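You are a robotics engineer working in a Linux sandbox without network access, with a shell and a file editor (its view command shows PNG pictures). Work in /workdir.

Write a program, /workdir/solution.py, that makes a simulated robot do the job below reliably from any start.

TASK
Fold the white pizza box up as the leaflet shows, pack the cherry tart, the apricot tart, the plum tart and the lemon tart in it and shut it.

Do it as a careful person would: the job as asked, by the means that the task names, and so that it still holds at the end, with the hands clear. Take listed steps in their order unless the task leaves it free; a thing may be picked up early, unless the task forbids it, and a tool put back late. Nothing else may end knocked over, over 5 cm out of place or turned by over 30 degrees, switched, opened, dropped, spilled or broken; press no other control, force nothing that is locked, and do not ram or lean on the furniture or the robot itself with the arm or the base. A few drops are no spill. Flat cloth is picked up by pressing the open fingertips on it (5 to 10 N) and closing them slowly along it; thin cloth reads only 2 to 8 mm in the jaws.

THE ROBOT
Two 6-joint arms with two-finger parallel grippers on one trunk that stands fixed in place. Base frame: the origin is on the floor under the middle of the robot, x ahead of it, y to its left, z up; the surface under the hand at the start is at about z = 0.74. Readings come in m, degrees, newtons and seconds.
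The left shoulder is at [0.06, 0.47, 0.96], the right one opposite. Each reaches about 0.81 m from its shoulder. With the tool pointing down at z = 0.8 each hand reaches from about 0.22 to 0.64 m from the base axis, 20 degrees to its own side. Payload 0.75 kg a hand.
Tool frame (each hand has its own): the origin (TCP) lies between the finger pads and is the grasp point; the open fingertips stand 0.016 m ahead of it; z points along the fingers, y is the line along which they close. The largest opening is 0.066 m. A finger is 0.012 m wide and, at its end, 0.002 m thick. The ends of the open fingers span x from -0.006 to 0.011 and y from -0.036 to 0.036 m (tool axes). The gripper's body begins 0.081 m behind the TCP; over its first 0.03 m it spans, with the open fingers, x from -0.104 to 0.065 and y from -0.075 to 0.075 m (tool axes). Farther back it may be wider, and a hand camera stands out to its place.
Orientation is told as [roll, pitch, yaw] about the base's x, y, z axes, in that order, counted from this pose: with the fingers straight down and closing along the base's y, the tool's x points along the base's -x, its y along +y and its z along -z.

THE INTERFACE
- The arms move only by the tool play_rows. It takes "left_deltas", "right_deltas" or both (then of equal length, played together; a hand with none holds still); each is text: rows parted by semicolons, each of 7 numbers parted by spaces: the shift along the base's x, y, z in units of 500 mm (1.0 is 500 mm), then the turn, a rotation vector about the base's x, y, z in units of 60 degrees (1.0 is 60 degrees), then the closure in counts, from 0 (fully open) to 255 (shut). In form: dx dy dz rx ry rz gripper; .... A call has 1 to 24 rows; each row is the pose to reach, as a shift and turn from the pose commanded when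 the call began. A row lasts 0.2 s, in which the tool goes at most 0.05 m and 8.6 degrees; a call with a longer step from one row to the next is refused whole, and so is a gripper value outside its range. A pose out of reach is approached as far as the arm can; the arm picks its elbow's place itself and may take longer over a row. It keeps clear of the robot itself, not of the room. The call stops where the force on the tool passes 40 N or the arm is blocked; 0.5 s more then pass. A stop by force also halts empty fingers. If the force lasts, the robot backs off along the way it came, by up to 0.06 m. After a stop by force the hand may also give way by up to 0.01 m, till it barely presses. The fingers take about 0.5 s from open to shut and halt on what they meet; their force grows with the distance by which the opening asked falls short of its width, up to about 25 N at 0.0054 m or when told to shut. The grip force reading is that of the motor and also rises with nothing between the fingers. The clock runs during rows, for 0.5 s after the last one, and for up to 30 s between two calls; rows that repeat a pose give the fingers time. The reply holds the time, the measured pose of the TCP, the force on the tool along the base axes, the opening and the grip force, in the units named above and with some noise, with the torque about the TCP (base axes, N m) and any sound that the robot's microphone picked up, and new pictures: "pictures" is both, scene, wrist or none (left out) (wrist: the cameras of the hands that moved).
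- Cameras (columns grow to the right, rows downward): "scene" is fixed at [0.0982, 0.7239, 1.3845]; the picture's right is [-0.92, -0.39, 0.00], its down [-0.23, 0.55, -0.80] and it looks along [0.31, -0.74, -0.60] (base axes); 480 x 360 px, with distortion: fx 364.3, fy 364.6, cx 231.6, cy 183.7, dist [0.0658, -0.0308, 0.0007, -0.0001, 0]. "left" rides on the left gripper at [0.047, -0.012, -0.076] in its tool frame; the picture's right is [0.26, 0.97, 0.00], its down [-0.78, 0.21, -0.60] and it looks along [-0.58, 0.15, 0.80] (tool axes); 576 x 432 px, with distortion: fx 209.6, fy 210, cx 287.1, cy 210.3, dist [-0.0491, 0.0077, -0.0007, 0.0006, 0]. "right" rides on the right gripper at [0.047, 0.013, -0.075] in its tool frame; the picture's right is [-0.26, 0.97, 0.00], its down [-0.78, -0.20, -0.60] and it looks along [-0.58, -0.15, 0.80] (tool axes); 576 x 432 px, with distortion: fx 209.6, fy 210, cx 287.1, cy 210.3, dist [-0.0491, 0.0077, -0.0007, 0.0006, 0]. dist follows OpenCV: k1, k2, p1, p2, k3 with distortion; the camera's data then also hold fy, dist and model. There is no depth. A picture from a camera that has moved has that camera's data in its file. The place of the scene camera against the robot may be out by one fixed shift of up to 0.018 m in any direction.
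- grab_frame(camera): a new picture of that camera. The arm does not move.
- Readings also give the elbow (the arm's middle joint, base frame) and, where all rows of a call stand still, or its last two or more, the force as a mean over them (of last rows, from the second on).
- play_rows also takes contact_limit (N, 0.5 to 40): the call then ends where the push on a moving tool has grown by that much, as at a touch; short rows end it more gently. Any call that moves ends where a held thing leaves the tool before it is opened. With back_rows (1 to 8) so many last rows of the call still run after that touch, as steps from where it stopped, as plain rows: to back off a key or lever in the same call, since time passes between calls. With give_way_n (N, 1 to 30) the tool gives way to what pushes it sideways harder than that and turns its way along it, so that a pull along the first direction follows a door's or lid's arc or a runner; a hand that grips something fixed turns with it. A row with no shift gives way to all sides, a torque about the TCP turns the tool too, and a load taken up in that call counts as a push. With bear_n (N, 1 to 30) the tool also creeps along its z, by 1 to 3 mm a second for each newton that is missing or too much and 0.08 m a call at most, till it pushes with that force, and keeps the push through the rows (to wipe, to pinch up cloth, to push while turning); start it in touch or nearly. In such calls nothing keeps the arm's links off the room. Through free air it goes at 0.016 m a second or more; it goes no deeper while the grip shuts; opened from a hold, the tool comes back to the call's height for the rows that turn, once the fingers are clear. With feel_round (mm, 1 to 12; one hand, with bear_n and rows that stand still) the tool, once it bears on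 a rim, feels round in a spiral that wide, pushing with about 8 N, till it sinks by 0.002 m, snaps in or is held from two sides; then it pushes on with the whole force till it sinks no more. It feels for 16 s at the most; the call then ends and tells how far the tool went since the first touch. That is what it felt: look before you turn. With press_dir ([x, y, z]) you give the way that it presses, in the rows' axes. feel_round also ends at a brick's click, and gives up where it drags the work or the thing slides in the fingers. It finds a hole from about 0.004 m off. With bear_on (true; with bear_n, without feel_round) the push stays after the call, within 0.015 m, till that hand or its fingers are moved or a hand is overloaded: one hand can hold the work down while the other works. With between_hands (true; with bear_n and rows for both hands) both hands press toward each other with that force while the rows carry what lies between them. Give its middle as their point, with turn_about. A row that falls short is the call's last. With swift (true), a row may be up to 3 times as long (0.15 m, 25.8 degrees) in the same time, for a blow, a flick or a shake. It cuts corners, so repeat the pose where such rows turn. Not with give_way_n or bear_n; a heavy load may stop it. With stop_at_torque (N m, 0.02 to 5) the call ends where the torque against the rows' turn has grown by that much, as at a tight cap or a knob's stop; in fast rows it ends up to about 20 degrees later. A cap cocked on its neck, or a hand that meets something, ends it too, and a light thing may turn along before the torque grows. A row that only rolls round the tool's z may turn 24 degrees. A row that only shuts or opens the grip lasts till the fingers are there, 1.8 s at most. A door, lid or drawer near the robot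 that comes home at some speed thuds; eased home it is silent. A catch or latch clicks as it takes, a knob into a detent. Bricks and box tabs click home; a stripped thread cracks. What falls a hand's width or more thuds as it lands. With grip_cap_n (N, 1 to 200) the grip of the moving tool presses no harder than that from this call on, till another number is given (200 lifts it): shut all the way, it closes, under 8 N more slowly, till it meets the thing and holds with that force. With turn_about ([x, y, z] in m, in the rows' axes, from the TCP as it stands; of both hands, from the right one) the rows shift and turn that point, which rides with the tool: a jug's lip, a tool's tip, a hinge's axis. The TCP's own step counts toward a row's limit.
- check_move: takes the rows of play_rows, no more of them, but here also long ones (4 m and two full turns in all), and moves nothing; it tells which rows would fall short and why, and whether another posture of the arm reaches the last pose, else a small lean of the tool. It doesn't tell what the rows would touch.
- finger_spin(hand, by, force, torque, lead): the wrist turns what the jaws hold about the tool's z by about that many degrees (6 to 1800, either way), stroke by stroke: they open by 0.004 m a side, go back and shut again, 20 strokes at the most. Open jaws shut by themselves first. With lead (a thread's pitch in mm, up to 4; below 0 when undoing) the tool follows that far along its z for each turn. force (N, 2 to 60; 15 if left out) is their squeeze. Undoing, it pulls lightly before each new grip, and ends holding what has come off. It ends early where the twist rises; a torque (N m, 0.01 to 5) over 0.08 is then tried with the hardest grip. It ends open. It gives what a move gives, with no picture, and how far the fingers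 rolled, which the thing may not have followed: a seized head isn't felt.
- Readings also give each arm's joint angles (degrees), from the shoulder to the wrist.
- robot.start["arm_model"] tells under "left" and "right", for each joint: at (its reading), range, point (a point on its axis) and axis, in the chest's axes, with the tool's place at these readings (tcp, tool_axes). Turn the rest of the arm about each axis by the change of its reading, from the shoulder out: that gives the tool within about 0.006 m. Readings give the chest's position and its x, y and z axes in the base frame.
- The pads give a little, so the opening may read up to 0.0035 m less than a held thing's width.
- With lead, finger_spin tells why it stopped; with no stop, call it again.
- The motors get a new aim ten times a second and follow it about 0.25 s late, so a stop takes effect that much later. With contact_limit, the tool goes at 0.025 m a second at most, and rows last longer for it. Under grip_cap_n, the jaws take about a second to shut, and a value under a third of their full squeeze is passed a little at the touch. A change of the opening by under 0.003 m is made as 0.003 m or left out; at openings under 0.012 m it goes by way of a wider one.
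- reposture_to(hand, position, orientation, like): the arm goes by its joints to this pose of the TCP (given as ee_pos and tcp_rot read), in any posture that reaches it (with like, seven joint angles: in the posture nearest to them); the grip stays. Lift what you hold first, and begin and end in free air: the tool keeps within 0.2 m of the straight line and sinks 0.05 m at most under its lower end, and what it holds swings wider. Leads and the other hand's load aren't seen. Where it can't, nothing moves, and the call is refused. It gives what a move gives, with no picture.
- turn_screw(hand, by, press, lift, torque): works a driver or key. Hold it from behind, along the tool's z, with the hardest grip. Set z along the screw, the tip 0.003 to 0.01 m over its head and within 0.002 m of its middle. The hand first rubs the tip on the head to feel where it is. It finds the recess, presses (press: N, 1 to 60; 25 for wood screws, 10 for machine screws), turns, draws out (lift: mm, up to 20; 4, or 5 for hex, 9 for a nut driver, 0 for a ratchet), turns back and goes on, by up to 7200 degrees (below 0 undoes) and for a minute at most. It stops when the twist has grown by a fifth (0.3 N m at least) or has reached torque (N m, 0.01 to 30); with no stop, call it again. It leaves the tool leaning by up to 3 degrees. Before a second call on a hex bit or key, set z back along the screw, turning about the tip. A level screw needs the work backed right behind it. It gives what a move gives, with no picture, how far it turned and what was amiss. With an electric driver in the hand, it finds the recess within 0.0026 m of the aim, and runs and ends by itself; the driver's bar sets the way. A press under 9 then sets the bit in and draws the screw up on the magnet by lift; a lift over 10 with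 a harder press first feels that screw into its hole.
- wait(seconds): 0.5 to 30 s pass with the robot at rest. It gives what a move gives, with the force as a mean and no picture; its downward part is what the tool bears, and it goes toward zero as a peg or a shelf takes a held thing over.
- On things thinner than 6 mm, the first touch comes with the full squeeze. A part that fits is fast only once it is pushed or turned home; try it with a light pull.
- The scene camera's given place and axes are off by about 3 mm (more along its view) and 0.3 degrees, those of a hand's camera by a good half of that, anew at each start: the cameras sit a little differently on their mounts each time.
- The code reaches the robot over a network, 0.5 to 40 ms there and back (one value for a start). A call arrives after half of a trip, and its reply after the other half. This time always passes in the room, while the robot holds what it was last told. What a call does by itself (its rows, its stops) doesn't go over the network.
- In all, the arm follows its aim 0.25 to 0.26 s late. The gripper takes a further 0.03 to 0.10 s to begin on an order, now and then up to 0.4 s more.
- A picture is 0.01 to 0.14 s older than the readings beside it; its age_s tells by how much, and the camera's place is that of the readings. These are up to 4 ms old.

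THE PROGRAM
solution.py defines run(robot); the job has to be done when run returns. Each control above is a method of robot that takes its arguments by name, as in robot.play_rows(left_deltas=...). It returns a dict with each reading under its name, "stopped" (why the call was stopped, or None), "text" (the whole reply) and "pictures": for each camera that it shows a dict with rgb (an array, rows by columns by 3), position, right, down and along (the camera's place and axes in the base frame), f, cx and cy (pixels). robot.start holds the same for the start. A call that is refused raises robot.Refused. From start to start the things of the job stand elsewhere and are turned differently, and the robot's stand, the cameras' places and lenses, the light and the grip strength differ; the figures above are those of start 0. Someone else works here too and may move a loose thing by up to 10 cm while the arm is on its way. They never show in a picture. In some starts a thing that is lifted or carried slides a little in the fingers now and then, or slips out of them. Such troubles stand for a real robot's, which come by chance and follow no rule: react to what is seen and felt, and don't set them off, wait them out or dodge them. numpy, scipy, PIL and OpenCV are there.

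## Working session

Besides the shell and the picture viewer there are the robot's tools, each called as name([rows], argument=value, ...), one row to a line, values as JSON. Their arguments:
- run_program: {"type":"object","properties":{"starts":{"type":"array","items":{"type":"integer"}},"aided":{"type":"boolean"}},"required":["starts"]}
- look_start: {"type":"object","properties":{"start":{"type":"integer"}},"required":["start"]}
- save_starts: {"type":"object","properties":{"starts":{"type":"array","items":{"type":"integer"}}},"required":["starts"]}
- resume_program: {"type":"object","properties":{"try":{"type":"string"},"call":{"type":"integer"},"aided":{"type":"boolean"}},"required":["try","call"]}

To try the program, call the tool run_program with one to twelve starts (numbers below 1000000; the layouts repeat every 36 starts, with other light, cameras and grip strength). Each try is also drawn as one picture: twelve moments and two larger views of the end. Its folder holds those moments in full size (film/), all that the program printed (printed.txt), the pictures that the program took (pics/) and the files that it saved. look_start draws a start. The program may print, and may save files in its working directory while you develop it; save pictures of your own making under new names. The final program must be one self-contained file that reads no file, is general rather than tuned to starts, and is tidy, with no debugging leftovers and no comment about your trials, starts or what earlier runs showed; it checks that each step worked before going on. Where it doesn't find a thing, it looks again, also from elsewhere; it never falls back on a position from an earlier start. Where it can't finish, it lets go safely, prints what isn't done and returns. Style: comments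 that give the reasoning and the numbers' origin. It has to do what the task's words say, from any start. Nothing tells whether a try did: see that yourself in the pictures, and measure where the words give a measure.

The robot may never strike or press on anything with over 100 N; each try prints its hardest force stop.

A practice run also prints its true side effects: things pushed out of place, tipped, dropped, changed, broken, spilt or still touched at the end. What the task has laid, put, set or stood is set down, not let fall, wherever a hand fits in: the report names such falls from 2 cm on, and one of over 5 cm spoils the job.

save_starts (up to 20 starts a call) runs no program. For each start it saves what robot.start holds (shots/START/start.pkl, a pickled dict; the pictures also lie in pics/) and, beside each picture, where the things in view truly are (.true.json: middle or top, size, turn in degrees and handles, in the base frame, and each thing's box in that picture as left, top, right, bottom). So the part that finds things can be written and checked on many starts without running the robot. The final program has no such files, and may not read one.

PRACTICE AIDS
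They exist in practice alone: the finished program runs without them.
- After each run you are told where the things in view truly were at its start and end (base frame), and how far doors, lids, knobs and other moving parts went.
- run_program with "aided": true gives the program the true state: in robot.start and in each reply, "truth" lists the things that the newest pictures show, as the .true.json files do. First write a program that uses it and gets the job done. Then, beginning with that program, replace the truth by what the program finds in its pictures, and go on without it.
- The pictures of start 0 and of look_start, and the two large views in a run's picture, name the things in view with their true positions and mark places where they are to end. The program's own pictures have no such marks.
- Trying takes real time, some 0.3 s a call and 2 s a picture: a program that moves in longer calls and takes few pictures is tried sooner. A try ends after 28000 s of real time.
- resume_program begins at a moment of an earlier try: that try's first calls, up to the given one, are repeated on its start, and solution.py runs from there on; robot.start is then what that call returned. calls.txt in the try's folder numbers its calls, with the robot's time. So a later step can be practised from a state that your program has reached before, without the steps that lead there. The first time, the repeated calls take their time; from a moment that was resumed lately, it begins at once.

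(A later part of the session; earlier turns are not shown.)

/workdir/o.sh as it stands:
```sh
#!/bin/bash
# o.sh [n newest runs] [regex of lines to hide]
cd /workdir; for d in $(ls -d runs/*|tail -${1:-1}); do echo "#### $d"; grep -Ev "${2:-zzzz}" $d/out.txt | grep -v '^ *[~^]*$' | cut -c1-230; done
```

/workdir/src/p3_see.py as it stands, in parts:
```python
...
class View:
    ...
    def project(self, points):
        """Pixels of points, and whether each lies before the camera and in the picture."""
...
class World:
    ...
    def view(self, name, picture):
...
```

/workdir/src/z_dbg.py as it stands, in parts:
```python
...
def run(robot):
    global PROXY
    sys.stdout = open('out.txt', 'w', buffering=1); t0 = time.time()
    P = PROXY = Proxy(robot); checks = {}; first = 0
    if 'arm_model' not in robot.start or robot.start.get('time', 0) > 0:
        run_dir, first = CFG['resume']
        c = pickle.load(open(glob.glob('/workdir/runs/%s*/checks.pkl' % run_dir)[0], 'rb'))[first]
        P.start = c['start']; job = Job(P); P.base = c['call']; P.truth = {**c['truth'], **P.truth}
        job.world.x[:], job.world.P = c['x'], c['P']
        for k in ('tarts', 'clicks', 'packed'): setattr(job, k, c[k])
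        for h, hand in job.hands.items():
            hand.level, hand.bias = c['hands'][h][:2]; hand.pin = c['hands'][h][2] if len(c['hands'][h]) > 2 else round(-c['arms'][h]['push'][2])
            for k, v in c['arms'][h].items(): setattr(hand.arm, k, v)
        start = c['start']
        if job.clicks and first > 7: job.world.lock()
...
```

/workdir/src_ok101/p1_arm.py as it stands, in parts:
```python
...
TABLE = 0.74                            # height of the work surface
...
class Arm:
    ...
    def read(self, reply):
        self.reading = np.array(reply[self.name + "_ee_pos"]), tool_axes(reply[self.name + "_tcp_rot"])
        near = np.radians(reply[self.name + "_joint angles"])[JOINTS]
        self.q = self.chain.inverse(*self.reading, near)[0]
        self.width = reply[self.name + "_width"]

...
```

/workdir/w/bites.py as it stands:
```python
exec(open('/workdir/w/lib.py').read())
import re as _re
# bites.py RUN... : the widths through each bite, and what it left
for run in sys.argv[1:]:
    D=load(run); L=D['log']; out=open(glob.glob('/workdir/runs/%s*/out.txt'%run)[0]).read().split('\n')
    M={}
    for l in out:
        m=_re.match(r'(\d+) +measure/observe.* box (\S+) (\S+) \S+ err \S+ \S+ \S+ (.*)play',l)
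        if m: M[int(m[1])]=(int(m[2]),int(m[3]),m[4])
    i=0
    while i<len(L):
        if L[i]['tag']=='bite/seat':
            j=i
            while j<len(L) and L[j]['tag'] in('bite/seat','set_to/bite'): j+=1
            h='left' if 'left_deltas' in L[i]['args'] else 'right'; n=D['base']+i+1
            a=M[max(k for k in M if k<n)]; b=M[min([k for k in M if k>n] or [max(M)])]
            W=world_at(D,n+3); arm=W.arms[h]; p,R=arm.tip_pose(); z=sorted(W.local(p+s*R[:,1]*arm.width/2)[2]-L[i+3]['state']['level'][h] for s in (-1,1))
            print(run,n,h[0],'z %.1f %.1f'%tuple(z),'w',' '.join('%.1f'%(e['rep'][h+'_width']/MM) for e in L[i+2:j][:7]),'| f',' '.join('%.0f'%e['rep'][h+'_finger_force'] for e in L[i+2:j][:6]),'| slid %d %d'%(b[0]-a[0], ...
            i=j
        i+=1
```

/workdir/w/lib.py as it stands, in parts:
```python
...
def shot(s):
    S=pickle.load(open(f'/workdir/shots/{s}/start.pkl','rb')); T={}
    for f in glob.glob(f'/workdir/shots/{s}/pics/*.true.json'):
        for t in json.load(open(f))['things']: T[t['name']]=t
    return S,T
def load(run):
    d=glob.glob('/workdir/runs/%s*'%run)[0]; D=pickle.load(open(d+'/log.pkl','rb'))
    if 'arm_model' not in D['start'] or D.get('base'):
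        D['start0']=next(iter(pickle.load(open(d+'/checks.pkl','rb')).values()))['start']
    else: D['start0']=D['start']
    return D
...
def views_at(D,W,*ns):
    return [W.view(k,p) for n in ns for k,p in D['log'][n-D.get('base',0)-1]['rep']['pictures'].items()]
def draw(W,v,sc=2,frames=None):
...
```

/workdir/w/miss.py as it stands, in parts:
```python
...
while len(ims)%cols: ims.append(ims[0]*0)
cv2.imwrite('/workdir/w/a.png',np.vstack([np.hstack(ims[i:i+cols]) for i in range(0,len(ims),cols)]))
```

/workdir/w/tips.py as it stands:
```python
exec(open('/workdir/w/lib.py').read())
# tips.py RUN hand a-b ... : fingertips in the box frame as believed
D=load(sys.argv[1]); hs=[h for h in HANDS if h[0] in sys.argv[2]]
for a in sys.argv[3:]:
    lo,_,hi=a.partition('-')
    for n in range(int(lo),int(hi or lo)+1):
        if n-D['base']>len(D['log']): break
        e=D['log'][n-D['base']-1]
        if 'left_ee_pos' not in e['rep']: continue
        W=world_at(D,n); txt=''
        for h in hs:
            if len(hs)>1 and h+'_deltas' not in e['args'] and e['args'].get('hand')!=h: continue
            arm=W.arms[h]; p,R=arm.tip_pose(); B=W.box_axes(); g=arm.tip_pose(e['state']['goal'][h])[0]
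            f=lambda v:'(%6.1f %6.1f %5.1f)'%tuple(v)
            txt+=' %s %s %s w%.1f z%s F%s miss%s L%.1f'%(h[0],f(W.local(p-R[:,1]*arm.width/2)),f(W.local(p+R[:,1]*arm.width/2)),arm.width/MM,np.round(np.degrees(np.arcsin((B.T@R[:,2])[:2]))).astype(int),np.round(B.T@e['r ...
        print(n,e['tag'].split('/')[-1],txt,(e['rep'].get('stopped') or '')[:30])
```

run_program(starts=[1,11,25,17], aided=true)

```text
start 1: the program ran to its end; ended at 385 s after 290 calls; force stops 0; side effects: tart box on the floor; picture: runs/104_start1/film.png
truly, at the start (base frame, m): white pizza box middle [0.447, 0.033, 0.741], turned -12.0 degrees; cherry tart middle [0.525, 0.468, 0.751], turned 136.0 degrees; white pizza box inside top [0.447, 0.035, 0.743], turned -12.0 degrees; apricot tart middle [0.426, -0.368, 0.751], turned -85.0 degrees; plum tart middle [0.664, 0.479, 0.751], turned 150.0 degrees; lemon tart middle [0.674, -0.166, 0.751], turned -100.0 degrees; white pizza box left front ear middle [0.309, -0.062, 0.741], turned to -0.0 degrees (shut 90.0, open 0.0); white pizza box wall top middle [0.416, -0.112, 0.741], turned to -0.0 degrees (shut 90.0, open 0.0); white pizza box front wall middle [0.422, -0.085, 0.741], turned to -0.0 degrees (shut 90.0, open 0.0); white pizza box inner wall middle [0.411, -0.138, 0.741], turned to 0.0 degrees (shut 90.0, open 0.0); white pizza box left side middle [0.334, 0.057, 0.741], turned to 0.0 degrees (shut 90.0, open 0.0); white pizza box right front ear middle [0.535, -0.111, 0.741], turned to -0.0 degrees (shut 90.0, open 0.0); white pizza box left back ear middle [0.359, 0.175, 0.741], turned to 0.0 degrees (shut 90.0, open 0.0); white pizza box left lid wing middle [0.393, 0.29, 0.741], turned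 to 0.0 degrees (shut 90.0, open 0.0); white pizza box right side middle [0.56, 0.009, 0.741], turned to 0.0 degrees (shut 90.0, open 0.0); white pizza box back wall middle [0.472, 0.151, 0.741], turned to -0.0 degrees (shut 90.0, open 0.0)
truly, at the end (base frame, m): cherry tart middle [0.525, 0.468, 0.751], turned 136.0 degrees; apricot tart middle [0.497, -0.368, 0.751], turned -87.0 degrees; plum tart middle [0.664, 0.479, 0.751], turned 150.0 degrees; lemon tart middle [0.586, -0.298, 0.751], turned -106.0 degrees
truly, parts that move: white pizza box left front ear turns from 90 (shut) to 0 (open) degrees: -0 at the start, -0.1 to -0 on the way, 0 at the end; white pizza box wall top turns from 90 (shut) to 0 (open) degrees: -0 at the start, -0 to 0.4 on the way, 0.4 at the end; white pizza box front wall turns from 90 (shut) to 0 (open) degrees: -0 at the start, -0 to 0.4 on the way, 0.3 at the end; white pizza box inner wall turns from 90 (shut) to 0 (open) degrees: 0 at the start, 0 to 0 on the way, -0 at the end; white pizza box left side turns from 90 (shut) to 0 (open) degrees: 0 at the start, 0 to 0.1 on the way, -0 at the end; white pizza box right front ear turns from 90 (shut) to 0 (open) degrees: -0 at the start, -8.9 to 0.2 on the way, -1 at the end; white pizza box left back ear turns from 90 (shut) to 0 (open) degrees: 0 at the start, 0 to 0.2 on the way, 0.2 at the end; white pizza box left lid wing turns from 90 (shut) to 0 (open) degrees: 0 at the start, 0 to 0.1 on the way, 0.1 at the end

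start 11: the program ran to its end; ended at 251 s after 186 calls; force stops 0; side effects: none; picture: runs/104_start11/film.png
truly, at the start (base frame, m): white pizza box middle [0.327, -0.037, 0.741], turned 29.0 degrees; cherry tart middle [0.229, 0.396, 0.751], turned 72.0 degrees; white pizza box inside top [0.326, -0.035, 0.743], turned 29.0 degrees; apricot tart middle [0.435, -0.352, 0.751], turned -98.0 degrees; plum tart middle [0.385, 0.301, 0.751], turned -84.0 degrees; lemon tart middle [0.341, -0.356, 0.751], turned 24.0 degrees; white pizza box right back ear middle [0.37, 0.124, 0.741], turned to 0.0 degrees (shut 90.0, open 0.0); white pizza box right lid wing middle [0.304, 0.224, 0.741], turned to 0.0 degrees (shut 90.0, open 0.0); white pizza box back wall middle [0.269, 0.069, 0.741], turned to -0.0 degrees (shut 90.0, open 0.0); white pizza box lid middle [0.213, 0.17, 0.741], turned to -0.0 degrees (shut 90.0, open 0.0); white pizza box right side middle [0.429, 0.019, 0.741], turned to 0.0 degrees (shut 90.0, open 0.0); white pizza box left front ear middle [0.286, -0.2, 0.741], turned to -0.0 degrees (shut 90.0, open 0.0); white pizza box front wall middle [0.386, -0.143, 0.741], turned to -0.0 degrees (shut 90.0, open 0.0); white pizza box wall top middle [0.399, -0.166, 0.741], turned to -0.0 degrees (shut 90.0, open 0.0); white pizza box inner wall middle [0.412, -0.19, 0.741], turned to 0.0 degrees (shut 90.0, open 0.0); white pizza box left side middle [0.226, -0.093, 0.741], turned to 0.0 degrees (shut 90.0, open 0.0)
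truly, at the end (base frame, m): white pizza box middle [0.33, -0.034, 0.742], turned 29.0 degrees; cherry tart middle [0.362, 0.415, 0.751], turned 60.0 degrees; white pizza box inside top [0.329, -0.032, 0.743], turned 29.0 degrees; apricot tart middle [0.503, -0.359, 0.751], turned -101.0 degrees; plum tart middle [0.455, 0.413, 0.751], turned -65.0 degrees; white pizza box front wall middle [0.389, -0.139, 0.742], turned to -0.0 degrees (shut 90.0, open 0.0); white pizza box wall top middle [0.403, -0.163, 0.742], turned to 0.5 degrees (shut 90.0, open 0.0); white pizza box lid middle [0.214, 0.172, 0.741], turned to 0.0 degrees (shut 90.0, open 0.0); white pizza box inner wall middle [0.416, -0.186, 0.742], turned to -0.0 degrees (shut 90.0, open 0.0); white pizza box right lid wing middle [0.305, 0.227, 0.742], turned to 0.0 degrees (shut 90.0, open 0.0); white pizza box left front ear middle [0.289, -0.197, 0.742], turned to 0.0 degrees (shut 90.0, open 0.0); white pizza box back wall middle [0.271, 0.071, 0.742], turned to -0.0 degrees (shut 90.0, open 0.0); white pizza box right back ear middle [0.372, 0.128, 0.742], turned to -0.0 degrees (shut 90.0, open 0.0); white pizza box right front ear middle [0.491, -0.084, 0.742], turned to 0.0 degrees (shut 90.0, open 0.0); white pizza box lid flap middle [0.159, 0.269, 0.742], turned to 0.0 degrees (shut 90.0, open 0.0); white pizza box left lid wing middle [0.12, 0.123, 0.742], turned to 0.0 degrees (shut 90.0, open 0.0)
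truly, parts that move: white pizza box right back ear turns from 90 (shut) to 0 (open) degrees: 0 at the start, 0 to 0 on the way, -0 at the end; white pizza box right lid wing turns from 90 (shut) to 0 (open) degrees: 0 at the start, 0 to 0 on the way, 0 at the end; white pizza box back wall turns from 90 (shut) to 0 (open) degrees: -0 at the start, -0.1 to -0 on the way, -0 at the end; white pizza box lid turns from 90 (shut) to 0 (open) degrees: -0 at the start, -0 to -0 on the way, 0 at the end; white pizza box right side turns from 90 (shut) to 0 (open) degrees: 0 at the start, 0 to 0 on the way, 0 at the end; white pizza box left front ear turns from 90 (shut) to 0 (open) degrees: -0 at the start, -0 to -0 on the way, 0 at the end; white pizza box front wall turns from 90 (shut) to 0 (open) degrees: -0 at the start, -0.1 to -0 on the way, -0 at the end; white pizza box wall top turns from 90 (shut) to 0 (open) degrees: -0 at the start, -0 to 0.5 on the way, 0.5 at the end

start 25: the program ran to its end; ended at 706 s after 492 calls; force stops 0; side effects: tart box is still touched; picture: runs/104_start25/film.png
truly, at the start (base frame, m): white pizza box middle [0.379, -0.05, 0.741], turned 8.0 degrees; cherry tart middle [0.429, 0.393, 0.751], turned 160.0 degrees; white pizza box inside top [0.379, -0.048, 0.743], turned 8.0 degrees; apricot tart middle [0.333, -0.448, 0.751], turned 126.0 degrees; plum tart middle [0.543, 0.35, 0.751], turned -66.0 degrees; lemon tart middle [0.652, -0.234, 0.751], turned -169.0 degrees; white pizza box left front ear middle [0.283, -0.188, 0.741], turned to -0.0 degrees (shut 90.0, open 0.0); white pizza box front wall middle [0.397, -0.169, 0.741], turned to -0.0 degrees (shut 90.0, open 0.0); white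 pizza box wall top middle [0.401, -0.196, 0.741], turned to -0.0 degrees (shut 90.0, open 0.0); white pizza box left side middle [0.265, -0.067, 0.741], turned to 0.0 degrees (shut 90.0, open 0.0); white pizza box inner wall middle [0.405, -0.223, 0.741], turned to 0.0 degrees (shut 90.0, open 0.0); white pizza box left lid wing middle [0.239, 0.171, 0.741], turned to 0.0 degrees (shut 90.0, open 0.0); white pizza box left back ear middle [0.247, 0.052, 0.741], turned to 0.0 degrees (shut 90.0, open 0.0); white pizza box lid middle [0.344, 0.184, 0.741], turned to 0.0 degrees (shut 90.0, open 0.0); white pizza box back wall middle [0.361, 0.07, 0.741], turned to -0.0 degrees (shut 90.0, open 0.0); white pizza box right front ear middle [0.511, -0.154, 0.741], turned to -0.0 degrees (shut 90.0, open 0.0)
truly, at the end (base frame, m): white pizza box middle [0.463, -0.182, 1.038], turned -73.0 degrees; cherry tart middle [0.429, 0.393, 0.751], turned 160.0 degrees; white pizza box inside top [0.464, -0.18, 1.039], turned -73.0 degrees; apricot tart middle [0.379, -0.479, 0.751], turned 121.0 degrees; plum tart middle [0.542, 0.394, 0.751], turned -63.0 degrees; lemon tart middle [0.597, -0.299, 0.751], turned -173.0 degrees; white pizza box left front ear middle [0.352, -0.206, 0.919], turned to 0.3 degrees (shut 90.0, open 0.0); white pizza box left side middle [0.437, -0.123, 0.949], turned to 43.1 degrees (shut 90.0, open 0.0); white pizza box front wall middle [0.38, -0.264, 1.009], turned to 0.2 degrees (shut 90.0, open 0.0); white pizza box wall top middle [0.361, -0.283, 1.002], turned to 0.6 degrees (shut 90.0, open 0.0); white pizza box inner wall middle [0.342, -0.301, 0.995], turned to -0.0 degrees (shut 90.0, open 0.0); white pizza box left back ear middle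 [0.52, -0.041, 0.979], turned to 0.3 degrees (shut 90.0, open 0.0); white pizza box right side middle [0.46, -0.213, 1.133], turned to 75.9 degrees (shut 90.0, open 0.0); white pizza box back wall middle [0.547, -0.1, 1.068], turned to -2.1 degrees (shut 90.0, open 0.0); white pizza box left lid wing middle [0.619, 0.025, 1.002], turned to 0.3 degrees (shut 90.0, open 0.0); white pizza box lid middle [0.631, -0.025, 1.094], turned to -1.3 degrees (shut 90.0, open 0.0)
truly, parts that move: white pizza box left front ear turns from 90 (shut) to 0 (open) degrees: -0 at the start, -0 to 0.4 on the way, 0.3 at the end; white pizza box front wall turns from 90 (shut) to 0 (open) degrees: -0 at the start, -0.1 to 0.3 on the way, 0.2 at the end; white pizza box wall top turns from 90 (shut) to 0 (open) degrees: -0 at the start, -0 to 0.8 on the way, 0.6 at the end; white pizza box left side turns from 90 (shut) to 0 (open) degrees: 0 at the start, 0 to 87.6 on the way, 43.1 at the end; white pizza box inner wall turns from 90 (shut) to 0 (open) degrees: 0 at the start, 0 to 0 on the way, -0 at the end; white pizza box left lid wing turns from 90 (shut) to 0 (open) degrees: 0 at the start, 0 to 0.3 on the way, 0.3 at the end; white pizza box left back ear turns from 90 (shut) to 0 (open) degrees: 0 at the start, 0 to 0.4 on the way, 0.3 at the end; white pizza box lid turns from 90 (shut) to 0 (open) degrees: 0 at the start, -1.4 to 0.2 on the way, -1.3 at the end

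start 17: the program ran to its end; ended at 298 s after 357 calls; force stops 0; side effects: none; picture: runs/104_start17/film.png
truly, at the start (base frame, m): white pizza box middle [0.372, -0.104, 0.741], turned -12.0 degrees; cherry tart middle [0.541, 0.301, 0.751], turned 111.0 degrees; white pizza box inside top [0.372, -0.103, 0.743], turned -12.0 degrees; apricot tart middle [0.298, -0.385, 0.751], turned 17.0 degrees; plum tart middle [0.218, 0.31, 0.751], turned 177.0 degrees; lemon tart middle [0.55, -0.266, 0.751], turned 175.0 degrees; white pizza box lid middle [0.422, 0.127, 0.741], turned to 0.0 degrees (shut 90.0, open 0.0); white pizza box left lid wing middle [0.319, 0.152, 0.741], turned to 0.0 degrees (shut 90.0, open 0.0); white pizza box lid flap middle [0.445, 0.235, 0.741], turned to 0.0 degrees (shut 90.0, open 0.0); white pizza box back wall middle [0.397, 0.014, 0.741], turned to -0.0 degrees (shut 90.0, open 0.0); white pizza box right lid wing middle [0.526, 0.107, 0.741], turned to 0.0 degrees (shut 90.0, open 0.0); white pizza box left back ear middle [0.285, 0.037, 0.741], turned to 0.0 degrees (shut 90.0, open 0.0); white pizza box front wall middle [0.346, -0.223, 0.741], turned to -0.0 degrees (shut 90.0, open 0.0); white pizza box right back ear middle [0.51, -0.011, 0.741], turned to 0.0 degrees (shut 90.0, open 0.0); white pizza box wall top middle [0.341, -0.249, 0.741], turned to -0.0 degrees (shut 90.0, open 0.0); white pizza box left side middle [0.259, -0.08, 0.741], turned to 0.0 degrees (shut 90.0, open 0.0)
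truly, at the end (base frame, m): white pizza box middle [0.372, -0.104, 0.741], turned -12.0 degrees; cherry tart middle [0.541, 0.301, 0.751], turned 111.0 degrees; white pizza box inside top [0.372, -0.103, 0.743], turned -12.0 degrees; apricot tart middle [0.298, -0.385, 0.751], turned 17.0 degrees; plum tart middle [0.218, 0.31, 0.751], turned 177.0 degrees; lemon tart middle [0.55, -0.266, 0.751], turned 175.0 degrees; white pizza box right front ear middle [0.459, -0.248, 0.741], turned to -0.0 degrees (shut 90.0, open 0.0); white pizza box lid flap middle [0.445, 0.235, 0.741], turned to 0.0 degrees (shut 90.0, open 0.0); pizza box leaflet middle [0.719, -0.076, 0.873], turned -88.0 degrees; white pizza box right side middle [0.485, -0.129, 0.741], turned to 0.0 degrees (shut 90.0, open 0.0); white pizza box right lid wing middle [0.526, 0.107, 0.741], turned to 0.0 degrees (shut 90.0, open 0.0); white pizza box lid middle [0.422, 0.127, 0.741], turned to 0.0 degrees (shut 90.0, open 0.0); white pizza box front wall middle [0.346, -0.223, 0.741], turned to -0.0 degrees (shut 90.0, open 0.0); white pizza box wall top middle [0.341, -0.249, 0.741], turned to -0.0 degrees (shut 90.0, open 0.0); white pizza box inner wall middle [0.335, -0.276, 0.741], turned to 0.0 degrees (shut 90.0, open 0.0); white pizza box right back ear middle [0.51, -0.011, 0.741], turned to 0.0 degrees (shut 90.0, open 0.0)
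truly, parts that move: white pizza box lid turns from 90 (shut) to 0 (open) degrees: 0 at the start, 0 to 0 on the way, 0 at the end; white pizza box left lid wing turns from 90 (shut) to 0 (open) degrees: 0 at the start, 0 to 0 on the way, 0 at the end; white pizza box lid flap turns from 90 (shut) to 0 (open) degrees: 0 at the start, 0 to 0 on the way, 0 at the end; white pizza box back wall turns from 90 (shut) to 0 (open) degrees: -0 at the start, -0 to -0 on the way, -0 at the end; white pizza box right lid wing turns from 90 (shut) to 0 (open) degrees: 0 at the start, 0 to 0 on the way, 0 at the end; white pizza box left back ear turns from 90 (shut) to 0 (open) degrees: 0 at the start, 0 to 0 on the way, 0 at the end; white pizza box front wall turns from 90 (shut) to 0 (open) degrees: -0 at the start, -0 to -0 on the way, -0 at the end; white pizza box right back ear turns from 90 (shut) to 0 (open) degrees: 0 at the start, 0 to 0 on the way, 0 at the end
```

```bash
cd /workdir && ./o.sh 4 'q(0.9|1.0).* play 0.[0-3].$|tips|== STEP|^0  ' | cut -c1-170
```

```text
#### runs/104_start1
80 STOPPED ['set_to', 'bite'] stopped in row 3 (right hand): the held thing left the tool; the commanded pose is now the measured one
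200 TEXT ['set_to', 'bite'] heard: thud, thud
207   measure/observe rr q0.02 box 398 -46 -6.3 err -168.9 238.0 -77.3 side-=24.4~14(?0.1) play 0.15
207   measure/observe rr q0.04 box 394 -48 -4.8 err -173.0 236.3 -75.8 side-=24.4~14(?0.1) play 0.15
207   measure/observe rr q0.05 box 402 -32 -3.4 err -165.2 252.0 -74.4 side-=24.4~14(?0.1) play 0.15
207   measure/observe rr q0.04 box 393 -59 -4.9 err -174.4 224.8 -75.9 side-=24.4~14(?0.1) play 0.15
207   measure/observe rr q0.05 box 411 -47 -4.5 err -156.3 237.2 -75.5 side-=24.4~14(?0.1) play 0.15
207   measure/observe rr q0.04 box 390 -45 -5.7 err -176.6 239.3 -76.7 side-=24.4~14(?0.1) play 0.14
While raising the sides: the box is not where it was.
217   <module>/find_box_again slr q0.04 box 400 -43 -3.3 err -166.6 240.5 -74.3 side-=24.4~14(?0.1) play 0.05
217   <module>/find_box_again slr q0.04 box 249 -21 -11.7 err -318.0 262.7 -82.7 side-=24.4~14(?0.1) play 0.12
224   <module>/find_box_again slr q0.03 box 394 -45 -4.8 err -172.9 238.9 -75.8 side-=24.4~14(?0.1) play 0.03
224   <module>/find_box_again slr q0.02 box 251 -42 3.4 err -316.4 241.7 -67.6 side-=24.4~14(?0.1) play 0.09
While raising the sides: the box is not in sight.
233   <module>/find_box_again slr q0.03 box 400 -43 -3.3 err -166.5 240.8 -74.3 side-=24.4~14(?0.1) play 0.05
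233   <module>/find_box_again slr q0.05 box 253 -21 -10.7 err -313.9 263.1 -81.7 side-=24.4~14(?0.1) play 0.10
240   <module>/find_box_again slr q0.03 box 395 -44 -4.6 err -171.8 240.1 -75.6 side-=24.4~14(?0.1) play 0.04
240   <module>/find_box_again slr q0.02 box 250 -42 2.9 err -317.2 242.3 -68.1 side-=24.4~14(?0.1) play 0.04
While raising the sides: the box is not in sight.
249   <module>/find_box_again slr q0.04 box 395 -46 -4.7 err -171.7 237.7 -75.7 side-=24.4~14(?0.1) play 0.07
249   <module>/find_box_again slr q0.03 box 249 -42 3.0 err -317.8 242.0 -68.0 side-=24.4~14(?0.1) play 0.05
256   <module>/find_box_again slr q0.02 box 394 -43 -4.7 err -172.7 240.6 -75.7 side-=24.4~14(?0.1) play 0.05
256   <module>/find_box_again slr q0.02 box 251 -41 3.3 err -316.2 242.7 -67.7 side-=24.4~14(?0.1) play 0.05
While raising the sides: the box is not in sight.
265   <module>/find_box_again slr q0.03 box 397 -43 -4.1 err -170.0 241.4 -75.1 side-=24.4~14(?0.1) play 0.04
265   <module>/find_box_again slr q0.04 box 253 -24 -10.6 err -313.8 259.9 -81.6 side-=24.4~14(?0.1) play 0.11
272   <module>/find_box_again slr q0.02 box 395 -43 -4.5 err -172.2 241.0 -75.5 side-=24.4~14(?0.1) play 0.03
272   <module>/find_box_again slr q0.02 box 250 -41 3.0 err -316.9 242.5 -68.0 side-=24.4~14(?0.1) play 0.04
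While raising the sides: the box is not in sight.
281   <module>/find_box_again slr q0.03 box 395 -44 -4.5 err -171.6 240.0 -75.5 side-=24.4~14(?0.1) play 0.05
281   <module>/find_box_again slr q0.04 box 253 -24 -10.7 err -314.0 259.7 -81.7 side-=24.4~14(?0.1) play 0.05
288   <module>/find_box_again slr q0.03 box 395 -44 -4.7 err -172.5 239.9 -75.7 side-=24.4~14(?0.1) play 0.03
288   <module>/find_box_again slr q0.03 box 250 -43 3.4 err -316.5 240.9 -67.6 side-=24.4~14(?0.1) play 0.06
While raising the sides: the box is not in sight.
GAVE UP
#### runs/104_start11
7   calibrate/observe slr q0.76 box 324 -40 29.1 err -2.9 -3.3 0.1 play 0.15
7   calibrate/observe slr q0.76 box 324 -40 29.1 err -2.9 -3.2 0.1 play 0.14
7   calibrate/observe slr q0.76 box 324 -40 29.1 err -3.1 -3.2 0.1 play 0.14
7   calibrate/observe slr q0.76 box 324 -40 29.1 err -2.8 -3.3 0.1 play 0.15
7   calibrate/observe slr q0.76 box 324 -40 29.1 err -2.8 -3.2 0.1 play 0.14
7   calibrate/observe slr q0.76 box 324 -40 29.0 err -3.1 -3.3 0.0 play 0.14
73   centre/observe lr q0.87 box 323 -38 29.3 err -3.6 -1.5 0.3 play 0.09
75 TEXT ['<module>', 'centre'] left hand out of reach, approached as far as the arm can: row 1 (row 1: the arm would meet the robot's body; short by 0.003 m and 0.0 degre
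While placing the blank: a row fell short.
89   <module>/find_box_again slr q0.66 box 324 -38 29.2 err -4.3 -2.4 0.2 play 0.10
89   <module>/find_box_again slr q0.66 box 328 -42 29.1 err 0.2 -5.6 0.1 play 0.10
94   centre/observe lr q0.75 box 327 -41 29.1 err -0.9 -5.0 0.1 play 0.12
94   centre/observe lr q0.75 box 327 -41 29.1 err -1.1 -4.9 0.1 play 0.13
94   centre/observe lr q0.75 box 327 -40 29.2 err -1.3 -4.3 0.2 play 0.14
94   centre/observe lr q0.75 box 328 -42 29.0 err -0.5 -5.9 0.0 play 0.15
94   centre/observe lr q0.75 box 328 -41 29.2 err -0.4 -4.6 0.2 play 0.10
94   centre/observe lr q0.75 box 326 -41 29.1 err -1.7 -5.2 0.1 play 0.18
96 TEXT ['<module>', 'centre'] left hand out of reach, approached as far as the arm can: row 3 (row 3: the arm would meet the robot's body; short by 0.005 m and 0.0 degre
While placing the blank: a row fell short.
110   <module>/find_box_again slr q0.67 box 328 -41 29.2 err 0.1 -4.8 0.2 play 0.08
110   <module>/find_box_again slr q0.54 box 333 -44 28.8 err 5.0 -8.1 -0.2 play 0.11
115   centre/observe lr q0.75 box 328 -40 29.1 err -0.4 -4.1 0.1 play 0.13
115   centre/observe lr q0.75 box 327 -40 29.1 err -0.5 -4.1 0.1 play 0.14
115   centre/observe lr q0.75 box 327 -40 29.1 err -0.8 -3.5 0.1 play 0.14
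115   centre/observe lr q0.75 box 328 -41 29.1 err -0.3 -4.6 0.1 play 0.12
115   centre/observe lr q0.75 box 328 -40 29.2 err 0.2 -3.8 0.2 play 0.14
115   centre/observe lr q0.75 box 327 -40 29.1 err -1.2 -4.3 0.1 play 0.17
117 TEXT ['<module>', 'centre'] left hand out of reach, approached as far as the arm can: row 2 (row 2: the arm would meet the robot's body; short by 0.005 m and 0.0 degr
While placing the blank: a row fell short.
131   <module>/find_box_again slr q0.66 box 328 -40 29.3 err -0.6 -5.1 0.3 play 0.08
131   <module>/find_box_again slr q0.20 box 343 -54 24.2 err 14.3 -19.3 -4.8 play 0.17
136   centre/observe lr q0.73 box 327 -40 29.2 err -1.5 -4.6 0.2 play 0.07
136   centre/observe lr q0.73 box 327 -40 29.2 err -1.7 -4.5 0.2 play 0.08
136   centre/observe lr q0.74 box 327 -39 29.2 err -1.9 -4.1 0.2 play 0.09
136   centre/observe lr q0.74 box 328 -40 29.2 err -1.4 -5.0 0.2 play 0.07
136   centre/observe lr q0.73 box 328 -39 29.3 err -1.0 -4.2 0.3 play 0.08
136   centre/observe lr q0.73 box 327 -40 29.2 err -2.3 -4.8 0.2 play 0.12
138 TEXT ['<module>', 'centre'] left hand out of reach, approached as far as the arm can: row 2 (row 2: the arm would meet the robot's body; short by 0.008 m and 1.0 degr
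While placing the blank: a row fell short.
152   <module>/find_box_again slr q0.67 box 329 -39 29.3 err -0.4 -4.3 0.3 play 0.07
152   <module>/find_box_again slr q0.66 box 332 -42 29.3 err 2.6 -6.6 0.3 play 0.08
157   centre/observe lr q0.74 box 328 -39 29.3 err -0.9 -3.8 0.3 play 0.14
157   centre/observe lr q0.74 box 328 -39 29.3 err -1.0 -3.8 0.3 play 0.14
157   centre/observe lr q0.73 box 328 -38 29.3 err -1.4 -3.0 0.3 play 0.10
157   centre/observe lr q0.74 box 328 -39 29.2 err -0.8 -4.2 0.2 play 0.13
157   centre/observe lr q0.74 box 329 -38 29.3 err -0.3 -3.5 0.3 play 0.14
157   centre/observe lr q0.74 box 327 -39 29.2 err -1.7 -4.1 0.2 play 0.14
159 TEXT ['<module>', 'centre'] left hand out of reach, approached as far as the arm can: row 3 (row 3: the arm would meet the robot's body; short by 0.009 m and 1.0 degr
While placing the blank: a row fell short.
173   <module>/find_box_again slr q0.66 box 329 -39 29.3 err -0.4 -4.9 0.3 play 0.07
173   <module>/find_box_again slr q0.18 box 350 -63 22.1 err 20.9 -29.0 -6.9 play 0.32
178   centre/observe lr q0.76 box 328 -39 29.2 err -1.2 -4.5 0.2 play 0.13
178   centre/observe lr q0.76 box 328 -39 29.2 err -1.3 -4.5 0.2 play 0.13
178   centre/observe lr q0.75 box 327 -38 29.3 err -1.8 -3.7 0.3 play 0.09
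178   centre/observe lr q0.76 box 328 -39 29.2 err -1.1 -4.9 0.2 play 0.12
178   centre/observe lr q0.75 box 328 -38 29.3 err -0.9 -3.9 0.3 play 0.09
178   centre/observe lr q0.76 box 327 -39 29.2 err -2.0 -4.8 0.2 play 0.13
180 TEXT ['<module>', 'centre'] left hand out of reach, approached as far as the arm can: row 1 (row 1: the arm would meet the robot's body; short by 0.003 m and 0.0 degr
While placing the blank: a row fell short.
GAVE UP
#### runs/104_start17
While placing the blank: the plum tart is not in sight.
While placing the blank: the plum tart is not in sight.
While placing the blank: the plum tart is not in sight.
While placing the blank: the plum tart is not in sight.
While placing the blank: the plum tart is not in sight.
While placing the blank: the plum tart is not in sight.
GAVE UP
#### runs/104_start25
7   calibrate/observe slr q0.85 box 375 -51 8.3 err -3.9 -1.1 0.3 play 0.13
10   calibrate/observe lr q0.89 box 373 -49 8.3 err -5.5 0.9 0.3 play 0.14
72   centre/observe lr q0.82 box 375 -49 8.2 err -4.2 1.3 0.2 play 0.07
72   centre/observe lr q0.81 box 375 -49 8.3 err -4.2 1.4 0.3 play 0.07
72   centre/observe lr q0.81 box 375 -48 8.3 err -4.0 1.8 0.3 play 0.07
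72   centre/observe lr q0.81 box 375 -49 8.3 err -4.4 0.9 0.3 play 0.08
72   centre/observe lr q0.82 box 376 -48 8.3 err -3.3 1.7 0.3 play 0.07
72   centre/observe lr q0.81 box 374 -49 8.2 err -4.9 1.1 0.2 play 0.08
79   centre/observe slr q0.84 box 380 -51 1.3 err -3.7 0.6 0.3 play 0.08
79   centre/observe slr q0.84 box 380 -51 1.4 err -4.1 0.6 0.4 play 0.07
79   centre/observe slr q0.84 box 380 -50 1.4 err -3.8 1.6 0.4 play 0.08
79   centre/observe slr q0.84 box 380 -52 1.3 err -4.0 -0.5 0.3 play 0.08
79   centre/observe slr q0.83 box 381 -52 1.4 err -2.8 0.5 0.4 play 0.08
79   centre/observe slr q0.84 box 379 -51 1.3 err -4.9 0.7 0.3 play 0.07
158 STOPPED ['set_to', 'bite'] stopped in row 3 (right hand): the held thing left the tool; the commanded pose is now the measured one
279 TEXT ['set_to', 'bite'] right hand out of reach, approached as far as the arm can: row 3 (row 3: the arm would meet the robot's body; short by 0.008 m and 1.0 degrees
While bending the side-: a row fell short.
295 STOPPED ['set_to', 'bite'] stopped in row 4 (right hand): the held thing left the tool; the commanded pose is now the measured one
305 TEXT ['bite', 'seat'] right hand out of reach, approached as far as the arm can: row 1 (row 1: the arm would meet the robot's body; short by 0.003 m and 0.0 degrees)
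While bending the side-: a row fell short.
315 TEXT ['bite', 'seat'] right hand out of reach, approached as far as the arm can: row 2 (row 2: the arm would meet the robot's body; short by 0.005 m and 0.0 degrees)
While bending the side-: a row fell short.
316 TEXT ['set_to', 'withdraw'] right hand out of reach, approached as far as the arm can: row 1 (row 1: the arm would meet the robot's body; short by 0.019 m and 3.0 deg
While raising the sides: a row fell short.
318 TEXT ['let_go', 'withdraw'] right hand out of reach, approached as far as the arm can: row 1 (row 1: the arm would meet the robot's body; short by 0.019 m and 3.0 deg
While letting go: a row fell short.
319 TEXT ['let_go', 'withdraw'] right hand out of reach, approached as far as the arm can: row 1 (row 1: the arm would meet the robot's body; short by 0.014 m and 2.0 deg
While letting go: a row fell short.
320 TEXT ['let_go', 'withdraw'] right hand out of reach, approached as far as the arm can: row 1 (row 1: the arm would meet the robot's body; short by 0.009 m and 2.0 deg
While letting go: a row fell short.
425   measure/observe rr q0.33 box 409 -33 -6.9 err 42.3 -1.2 0.1 side-=28.2~1(43.2) play 0.19
425   measure/observe rr q0.31 box 410 -32 -6.8 err 42.7 -0.5 0.2 side-=27.6~1(43.2) play 0.20
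425   measure/observe rr q0.31 box 410 -31 -6.8 err 42.7 1.2 0.2 side-=27.8~1(43.2) play 0.21
425   measure/observe rr q0.25 box 407 -47 -6.8 err 39.9 -14.9 0.2 side-=30.0~1(43.2) play 0.18
425   measure/observe rr q0.03 box 423 -34 -4.1 err 55.7 -2.2 2.9 side-=50.4~14(43.2) play 0.19
425   measure/observe rr q0.04 box 388 -31 -12.5 err 21.4 0.7 -5.5 side-=50.4~14(43.2) play 0.19
While raising the sides: the box is not where it was.
435   <module>/find_box_again slr q0.00 box 405 -36 -6.5 err -45.5 240.0 75.5 side-=50.4~14(43.1) play 0.05
435   <module>/find_box_again slr q0.04 box 423 104 19.5 err -26.7 379.5 101.5 side-=50.4~14(43.1) play 0.18
442   <module>/find_box_again slr q0.02 box 410 -38 -8.2 err -54.0 144.7 64.8 side-=50.4~14(43.1) play 0.04
442   <module>/find_box_again slr q0.02 box 500 -159 1.4 err 35.6 24.2 74.4 side-=50.4~14(43.1) play 0.04
While raising the sides: the box is not in sight.
451   <module>/find_box_again slr q0.00 box 407 -36 -7.2 err -44.2 240.0 74.8 side-=50.4~14(43.1) play 0.04
451   <module>/find_box_again slr q0.04 box 427 106 20.8 err -24.2 382.3 102.8 side-=50.4~14(43.1) play 0.18
458   <module>/find_box_again slr q0.01 box 409 -39 -7.2 err -55.1 143.8 65.8 side-=50.4~14(43.1) play 0.08
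458   <module>/find_box_again slr q0.02 box 500 -159 1.5 err 36.1 24.1 74.5 side-=50.4~14(43.1) play 0.05
While raising the sides: the box is not in sight.
467   <module>/find_box_again slr q0.00 box 405 -35 -6.5 err -46.3 241.0 75.5 side-=50.4~14(43.1) play 0.07
467   <module>/find_box_again slr q0.08 box 425 98 18.8 err -25.8 374.1 100.8 side-=50.4~14(43.1) play 0.15
474   <module>/find_box_again slr q0.01 box 409 -39 -8.5 err -55.3 143.5 64.5 side-=50.4~14(43.1) play 0.03
474   <module>/find_box_again slr q0.02 box 500 -160 1.7 err 36.4 23.1 74.7 side-=50.4~14(43.1) play 0.07
While raising the sides: the box is not in sight.
483   <module>/find_box_again slr q0.00 box 405 -35 -6.5 err -47.4 239.6 74.5 side-=50.4~14(43.1) play 0.07
483   <module>/find_box_again slr q0.08 box 423 98 18.4 err -29.0 372.6 99.4 side-=50.4~14(43.1) play 0.12
490   <module>/find_box_again slr q0.01 box 408 -39 -8.2 err -55.8 142.9 64.8 side-=50.4~14(43.1) play 0.05
490   <module>/find_box_again slr q0.02 box 500 -159 1.6 err 36.2 23.2 74.6 side-=50.4~14(43.1) play 0.07
While raising the sides: the box is not in sight.
GAVE UP
```

```bash
cd /workdir; grep -E "measure|STEP" runs/104_start1/out.txt | head -16 | cut -c1-140; python3 w/bites.py 104_start1/ 104_start25 2>&1 | cut -c1-150;  python3 w/tips.py 104_start1/ r 186-206 | cut -c1-150
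```

```text
== STEP 0 finding the blank call 0 t0 real 0 level 0.0 0.0
== STEP 1 learning how the arms stand call 0 t0 real 5 level 0.0 0.0
== STEP 2 placing the blank call 10 t10 real 15 level 0.0 0.0
== STEP 3 raising the sides call 66 t85 real 77 level 0.0 0.0
72   measure/observe rr q0.98 box 393 -47 -7.0 err 3.4 -2.1 -0.0 play 0.23
80 STOPPED ['set_to', 'bite'] stopped in row 3 (right hand): the held thing left the tool; the commanded pose is now the measured one
88   measure/observe rr q0.97 box 394 -49 -7.6 err 2.9 -2.1 0.4 side+=4.9~1(4.6) play 0.27
103   measure/observe rr q0.96 box 393 -48 -8.3 err 3.2 -2.6 -0.3 side+=24.8~1(25.0) play 0.28
118   measure/observe rr q0.97 box 392 -44 -8.2 err 3.6 -2.0 -0.2 side+=40.1~1(40.6) play 0.27
130   measure/observe rr q0.98 box 392 -42 -8.6 err 4.3 -2.1 0.4 side+=68.4~0(68.4) play 0.29
140   measure/observe rr q0.99 box 396 -41 -8.8 err 4.1 -1.9 0.2 side+=76.6~0(76.8) play 0.32
== STEP 4 raising the sides call 141 t224 real 171 level 0.0 0.9
195   measure/observe rr q0.99 box 400 -44 -7.1 err 4.5 -3.4 -0.1 play 0.15
207   measure/observe rr q0.02 box 398 -46 -6.3 err -168.9 238.0 -77.3 side-=24.4~14(?0.1) play 0.15
207   measure/observe rr q0.04 box 394 -48 -4.8 err -173.0 236.3 -75.8 side-=24.4~14(?0.1) play 0.15
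207   measure/observe rr q0.05 box 402 -32 -3.4 err -165.2 252.0 -74.4 side-=24.4~14(?0.1) play 0.15
Traceback (most recent call last):
  File "/workdir/w/bites.py", line 5, in <module>
    D=load(run); L=D['log']; out=open(glob.glob('/workdir/runs/%s*/out.txt'%run)[0]).read().split('\n')
  File "<string>", line 11, in load
FileNotFoundError: [Errno 2] No such file or directory: '/workdir/runs/104_start1/film/log.pkl'Traceback (most recent call last):
  File "/workdir/w/tips.py", line 3, in <module>
    D=load(sys.argv[1]); hs=[h for h in HANDS if h[0] in sys.argv[2]]
  File "<string>", line 11, in load
FileNotFoundError: [Errno 2] No such file or directory: '/workdir/runs/104_start1/film/log.pkl'
```

```bash
cd /workdir && sed -i "s#d=glob.glob('/workdir/runs/%s\*'%run)\[0\]; D=pickle.load(open(d+'/log.pkl','rb'))#d=sorted(glob.glob('/workdir/runs/%s*'%run))[0]; D=pickle.load(open(d+'/log.pkl','rb')); D['dir']=d#" w/lib.py && sed -i "s#open(glob.glob('/workdir/runs/%s\*/out.txt'%run)\[0\])#open(D['dir']+'/out.txt')#" w/bites.py && sed -i "s#glob.glob('/workdir/runs/%s\*/checks.pkl' % run_dir)\[0\]#sorted(glob.glob('/workdir/runs/%s*' % run_dir))[0] + '/checks.pkl'#" src/z_dbg.py && python3 w/bites.py 104_start1 104_start25 2>&1 | cut -c1-150;  python3 w/tips.py 104_start1 r 192-206 | cut -c1-150; python3 - <<'E'
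exec(open('/workdir/w/lib.py').read())
D=load('104_start1')
print([ (n+1,e['tag']) for n,e in enumerate(D['log']) if 140<n<196 and e['name']=='reposture_to'])
for n in range(194,204):
    e=D['log'][n-1]
    for t in e['rep'].get('truth') or []:
        if t['name'] in('white pizza box','white pizza box left side'): print(n,t['name'],t['centre'],t.get('yaw'),t.get('now'))
print(D['log'][199]['args'])
E
```

```text
104_start1 73 r z 0.3 2.3 w 46.6 46.2 45.9 45.5 45.1 0.0 0.0 | f 0 0 9 12 16 0 | slid 1 -2 ['side+=4.9~1(4.6)']
104_start1 89 r z 0.4 2.5 w 46.6 46.6 46.2 45.9 45.1 44.0 57.3 | f 1 1 9 11 15 16 | slid -1 1 ['side+=24.8~1(25.0)']
104_start1 104 r z -0.0 2.0 w 42.9 42.9 42.2 39.6 39.2 37.7 57.7 | f 0 0 9 9 10 12 | slid -1 4 ['side+=40.1~1(40.6)']
104_start1 196 r z -15.1 -14.0 w 46.2 45.9 0.0 | f 0 0 25 | slid -10 -1 ['side-=24.4~14(?0.1)']
104_start25 110 r z 0.1 2.1 w 46.8 45.2 40.8 23.2 | f 0 0 9 1 | slid -5 1 ['side+=0.1~1(0.0)']
104_start25 123 r z 0.7 2.3 w 47.8 47.8 47.6 45.4 15.8 | f 5 4 9 12 0 | slid -1 0 ['side+=0.7~1(0.1)']
104_start25 137 r z -0.1 2.0 w 46.6 46.4 45.8 45.6 15.0 | f 0 0 10 12 0 | slid 0 -1 ['side+=0.5~1(0.1)']
104_start25 151 r z -0.8 1.7 w 46.2 46.2 45.4 45.2 45.2 0.0 0.0 | f 0 0 9 13 16 26 | slid 1 -2 ['side+=5.1~1(4.5)']
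104_start25 167 r z -1.5 1.1 w 45.6 45.6 45.2 44.8 44.8 44.0 57.6 | f 0 0 10 13 16 15 | slid -3 0 ['side+=24.2~1(24.3)']
104_start25 182 r z -1.7 0.9 w 43.2 43.0 41.2 39.8 39.2 37.6 57.6 | f 0 0 9 10 10 11 | slid -2 1 ['side+=40.0~1(40.6)']
104_start25 262 r z 0.2 2.4 w 46.0 46.2 45.6 45.6 0.0 | f 0 1 10 13 6 | slid -6 0 ['side-=-0.0~1(-0.0)']
104_start25 276 r z -0.7 2.0 w 46.2 46.4 | f 1 1 | slid 3 2 ['side-=1.9~1(0.1)']
104_start25 288 r z -0.3 2.2 w 46.4 46.4 45.8 45.6 45.6 0.0 0.0 | f 0 0 9 12 16 7 | slid -10 -3 ['side-=6.2~1(5.1)']
104_start25 304 r z 52.4 56.3 w  | f  | slid 0 0 []
104_start25 314 r z 3.5 6.7 w  | f  | slid 13 2 []
104_start25 371 r z 0.2 2.2 w 46.2 46.0 45.8 45.6 45.2 44.0 57.6 | f 2 1 9 13 16 16 | slid 2 2 ['side-=26.8~1(27.4)']
104_start25 386 r z 0.5 2.4 w 43.0 42.8 37.6 32.2 | f 3 3 9 9 | slid 4 2 ['side-=26.6~1(27.5)']
104_start25 399 r z 0.7 2.6 w 42.4 42.4 32.4 | f 1 1 8 | slid 3 1 ['side-=26.4~1(27.8)']
104_start25 411 r z 0.4 2.4 w 43.0 43.2 42.4 39.2 37.6 34.0 | f 0 1 9 7 10 11 | slid -19 8 ['side-=50.4~14(43.2)']
192 measure  r (  29.1  -62.3  86.6) ( -36.8  -62.4  85.9) w65.9 z[1 1] F[ 7  9 -1] miss[2.6 7.6 5.4] L0.9 
194 measure  r ( -86.8  -65.4  66.6) (-146.7  -65.2  66.3) w59.9 z[0 1] F[-3 -9 -1] miss[0.8 4.7 4.8] L0.9 
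196 seat  r ( -84.8  -67.6  18.7) (-144.6  -67.3  16.2) w59.9 z[2 0] F[-1 -4 -2] miss[-0.2  2.6  2.8] L0.9 
197 seat  r ( -85.3  -70.9   4.5) (-145.2  -70.6   1.8) w59.9 z[3 0] F[ -4 -10   3] miss[-0.8 -0.7  0.5] L0.9 
198 seat  r ( -92.4  -69.4   4.3) (-138.5  -69.2   2.3) w46.2 z[2 0] F[-3 -6  4] miss[-1.   0.7 -0.2] L1.7 
199 bite  r ( -99.6  -78.9 -12.3) (-145.5  -79.0 -13.4) w45.9 z[ 1 -2] F[ -6 -10   0] miss[ -7.1  -9.  -16.3] L1.7 
200 bite  r (-120.5  -78.6 -12.2) (-120.5  -78.6 -12.2) w0.0 z[ 2 -2] F[-3 -7 -1] miss[ -5.1  -8.6 -15.7] L1.7 
201 withdraw  r (-121.8  -79.3  -9.7) (-121.8  -79.3  -9.7) w0.0 z[ 1 -2] F[-2 -5 -2] miss[-1.2 -0.7 -0.5] L1.7 
202 withdraw  r (-119.6  -72.0  38.3) (-119.6  -72.0  38.3) w0.0 z[ 2 -1] F[4 9 0] miss[2.2 5.1 2.6] L1.7 
203 rise  r (-118.6  -66.5 116.5) (-118.6  -66.5 116.5) w0.0 z[2 0] F[0 2 0] miss[1.  5.5 4.8] L1.7 
204 measure  r (  27.8  -63.9  87.1) ( -38.1  -64.1  86.4) w65.9 z[1 1] F[6 8 2] miss[1.3 6.  5. ] L1.7 
206 measure  r ( -87.6  -69.1  64.0) (-147.5  -69.1  63.9) w59.9 z[0 0] F[-2 -4  0] miss[-0.1  0.9  1.4] L1.7 
[(142, 'centre/fly'), (143, 'centre/fly'), (154, 'centre/fly'), (155, 'centre/fly'), (166, 'centre/fly'), (167, 'centre/fly'), (178, 'centre/fly'), (179, 'centre/fly'), (190, 'park/fly'), (191, 'set_to/fly')]
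194 white pizza box [0.395, -0.041, 0.742] -7.0 None
194 white pizza box left side [0.28, -0.027, 0.742] None 0.1
195 white pizza box [0.395, -0.041, 0.742] -7.0 None
195 white pizza box left side [0.28, -0.027, 0.742] None 0.1
196 white pizza box [0.395, -0.041, 0.742] -7.0 None
196 white pizza box left side [0.28, -0.027, 0.742] None 0.1
197 white pizza box [0.395, -0.041, 0.742] -7.0 None
197 white pizza box left side [0.28, -0.026, 0.742] None 0.1
198 white pizza box [0.396, -0.041, 0.742] -7.0 None
198 white pizza box left side [0.281, -0.026, 0.742] None 0.0
199 white pizza box [0.323, -0.016, 0.786] 30.0 None
199 white pizza box left side [0.27, -0.047, 0.688] None -0.0
200 white pizza box [0.567, -0.284, 0.001] 71.0 None
201 white pizza box [0.567, -0.284, 0.001] 71.0 None
202 white pizza box [0.567, -0.284, 0.001] 71.0 None
203 white pizza box [0.567, -0.284, 0.001] 71.0 None
{'grip_cap_n': 11, 'right_deltas': '0.000000 0.000000 0.000000 0.000000 -0.000000 -0.000000 255; 0.000000 0.000000 0.000000 0.000000 -0.000000 -0.000000 255; 0.000000 0.000000 0.000000 0.000000 -0.000000 -0.000000 255; 0.000000 0.000000 0.000000 0.000000 0.000000 0.000000 255'}
```

```bash
cd /workdir && cat > w/edge.py <<'E'
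exec(open('/workdir/w/lib.py').read())
ims=[]
for s in map(int,sys.argv[1:]):
    S,T=shot(s); W=World(S); v=W.view('scene',S['pictures']['scene'])
    xs=np.arange(0.10,0.80,0.002); ys=np.arange(0.7,-0.7,-0.004)
    G=np.stack(np.meshgrid(xs,ys),2); px,seen=v.project(np.c_[G.reshape(-1,2),np.full(G.size//2,TABLE)])
    im=cv2.remap(v.rgb,px.astype(np.float32).reshape(G.shape),None,cv2.INTER_LINEAR); im=(255*(im/255)**0.7).astype(np.uint8)[:,:,::-1].copy()
    for x in (0.2,0.3,0.6,0.7): cv2.line(im,(int((x-0.1)/0.002),0),(int((x-0.1)/0.002),350),(0,255,255) if x==0.3 else (255,128,0),1)
    cv2.putText(im,str(s),(4,18),0,0.7,(0,255,255),2); ims.append(cv2.resize(im,(315,280)))
cv2.imwrite('/workdir/w/a.png',np.vstack([np.hstack(ims[i:i+6]) for i in range(0,len(ims),6)]))
E
python3 w/edge.py $(seq 0 35)
```

```text
(no output)
```

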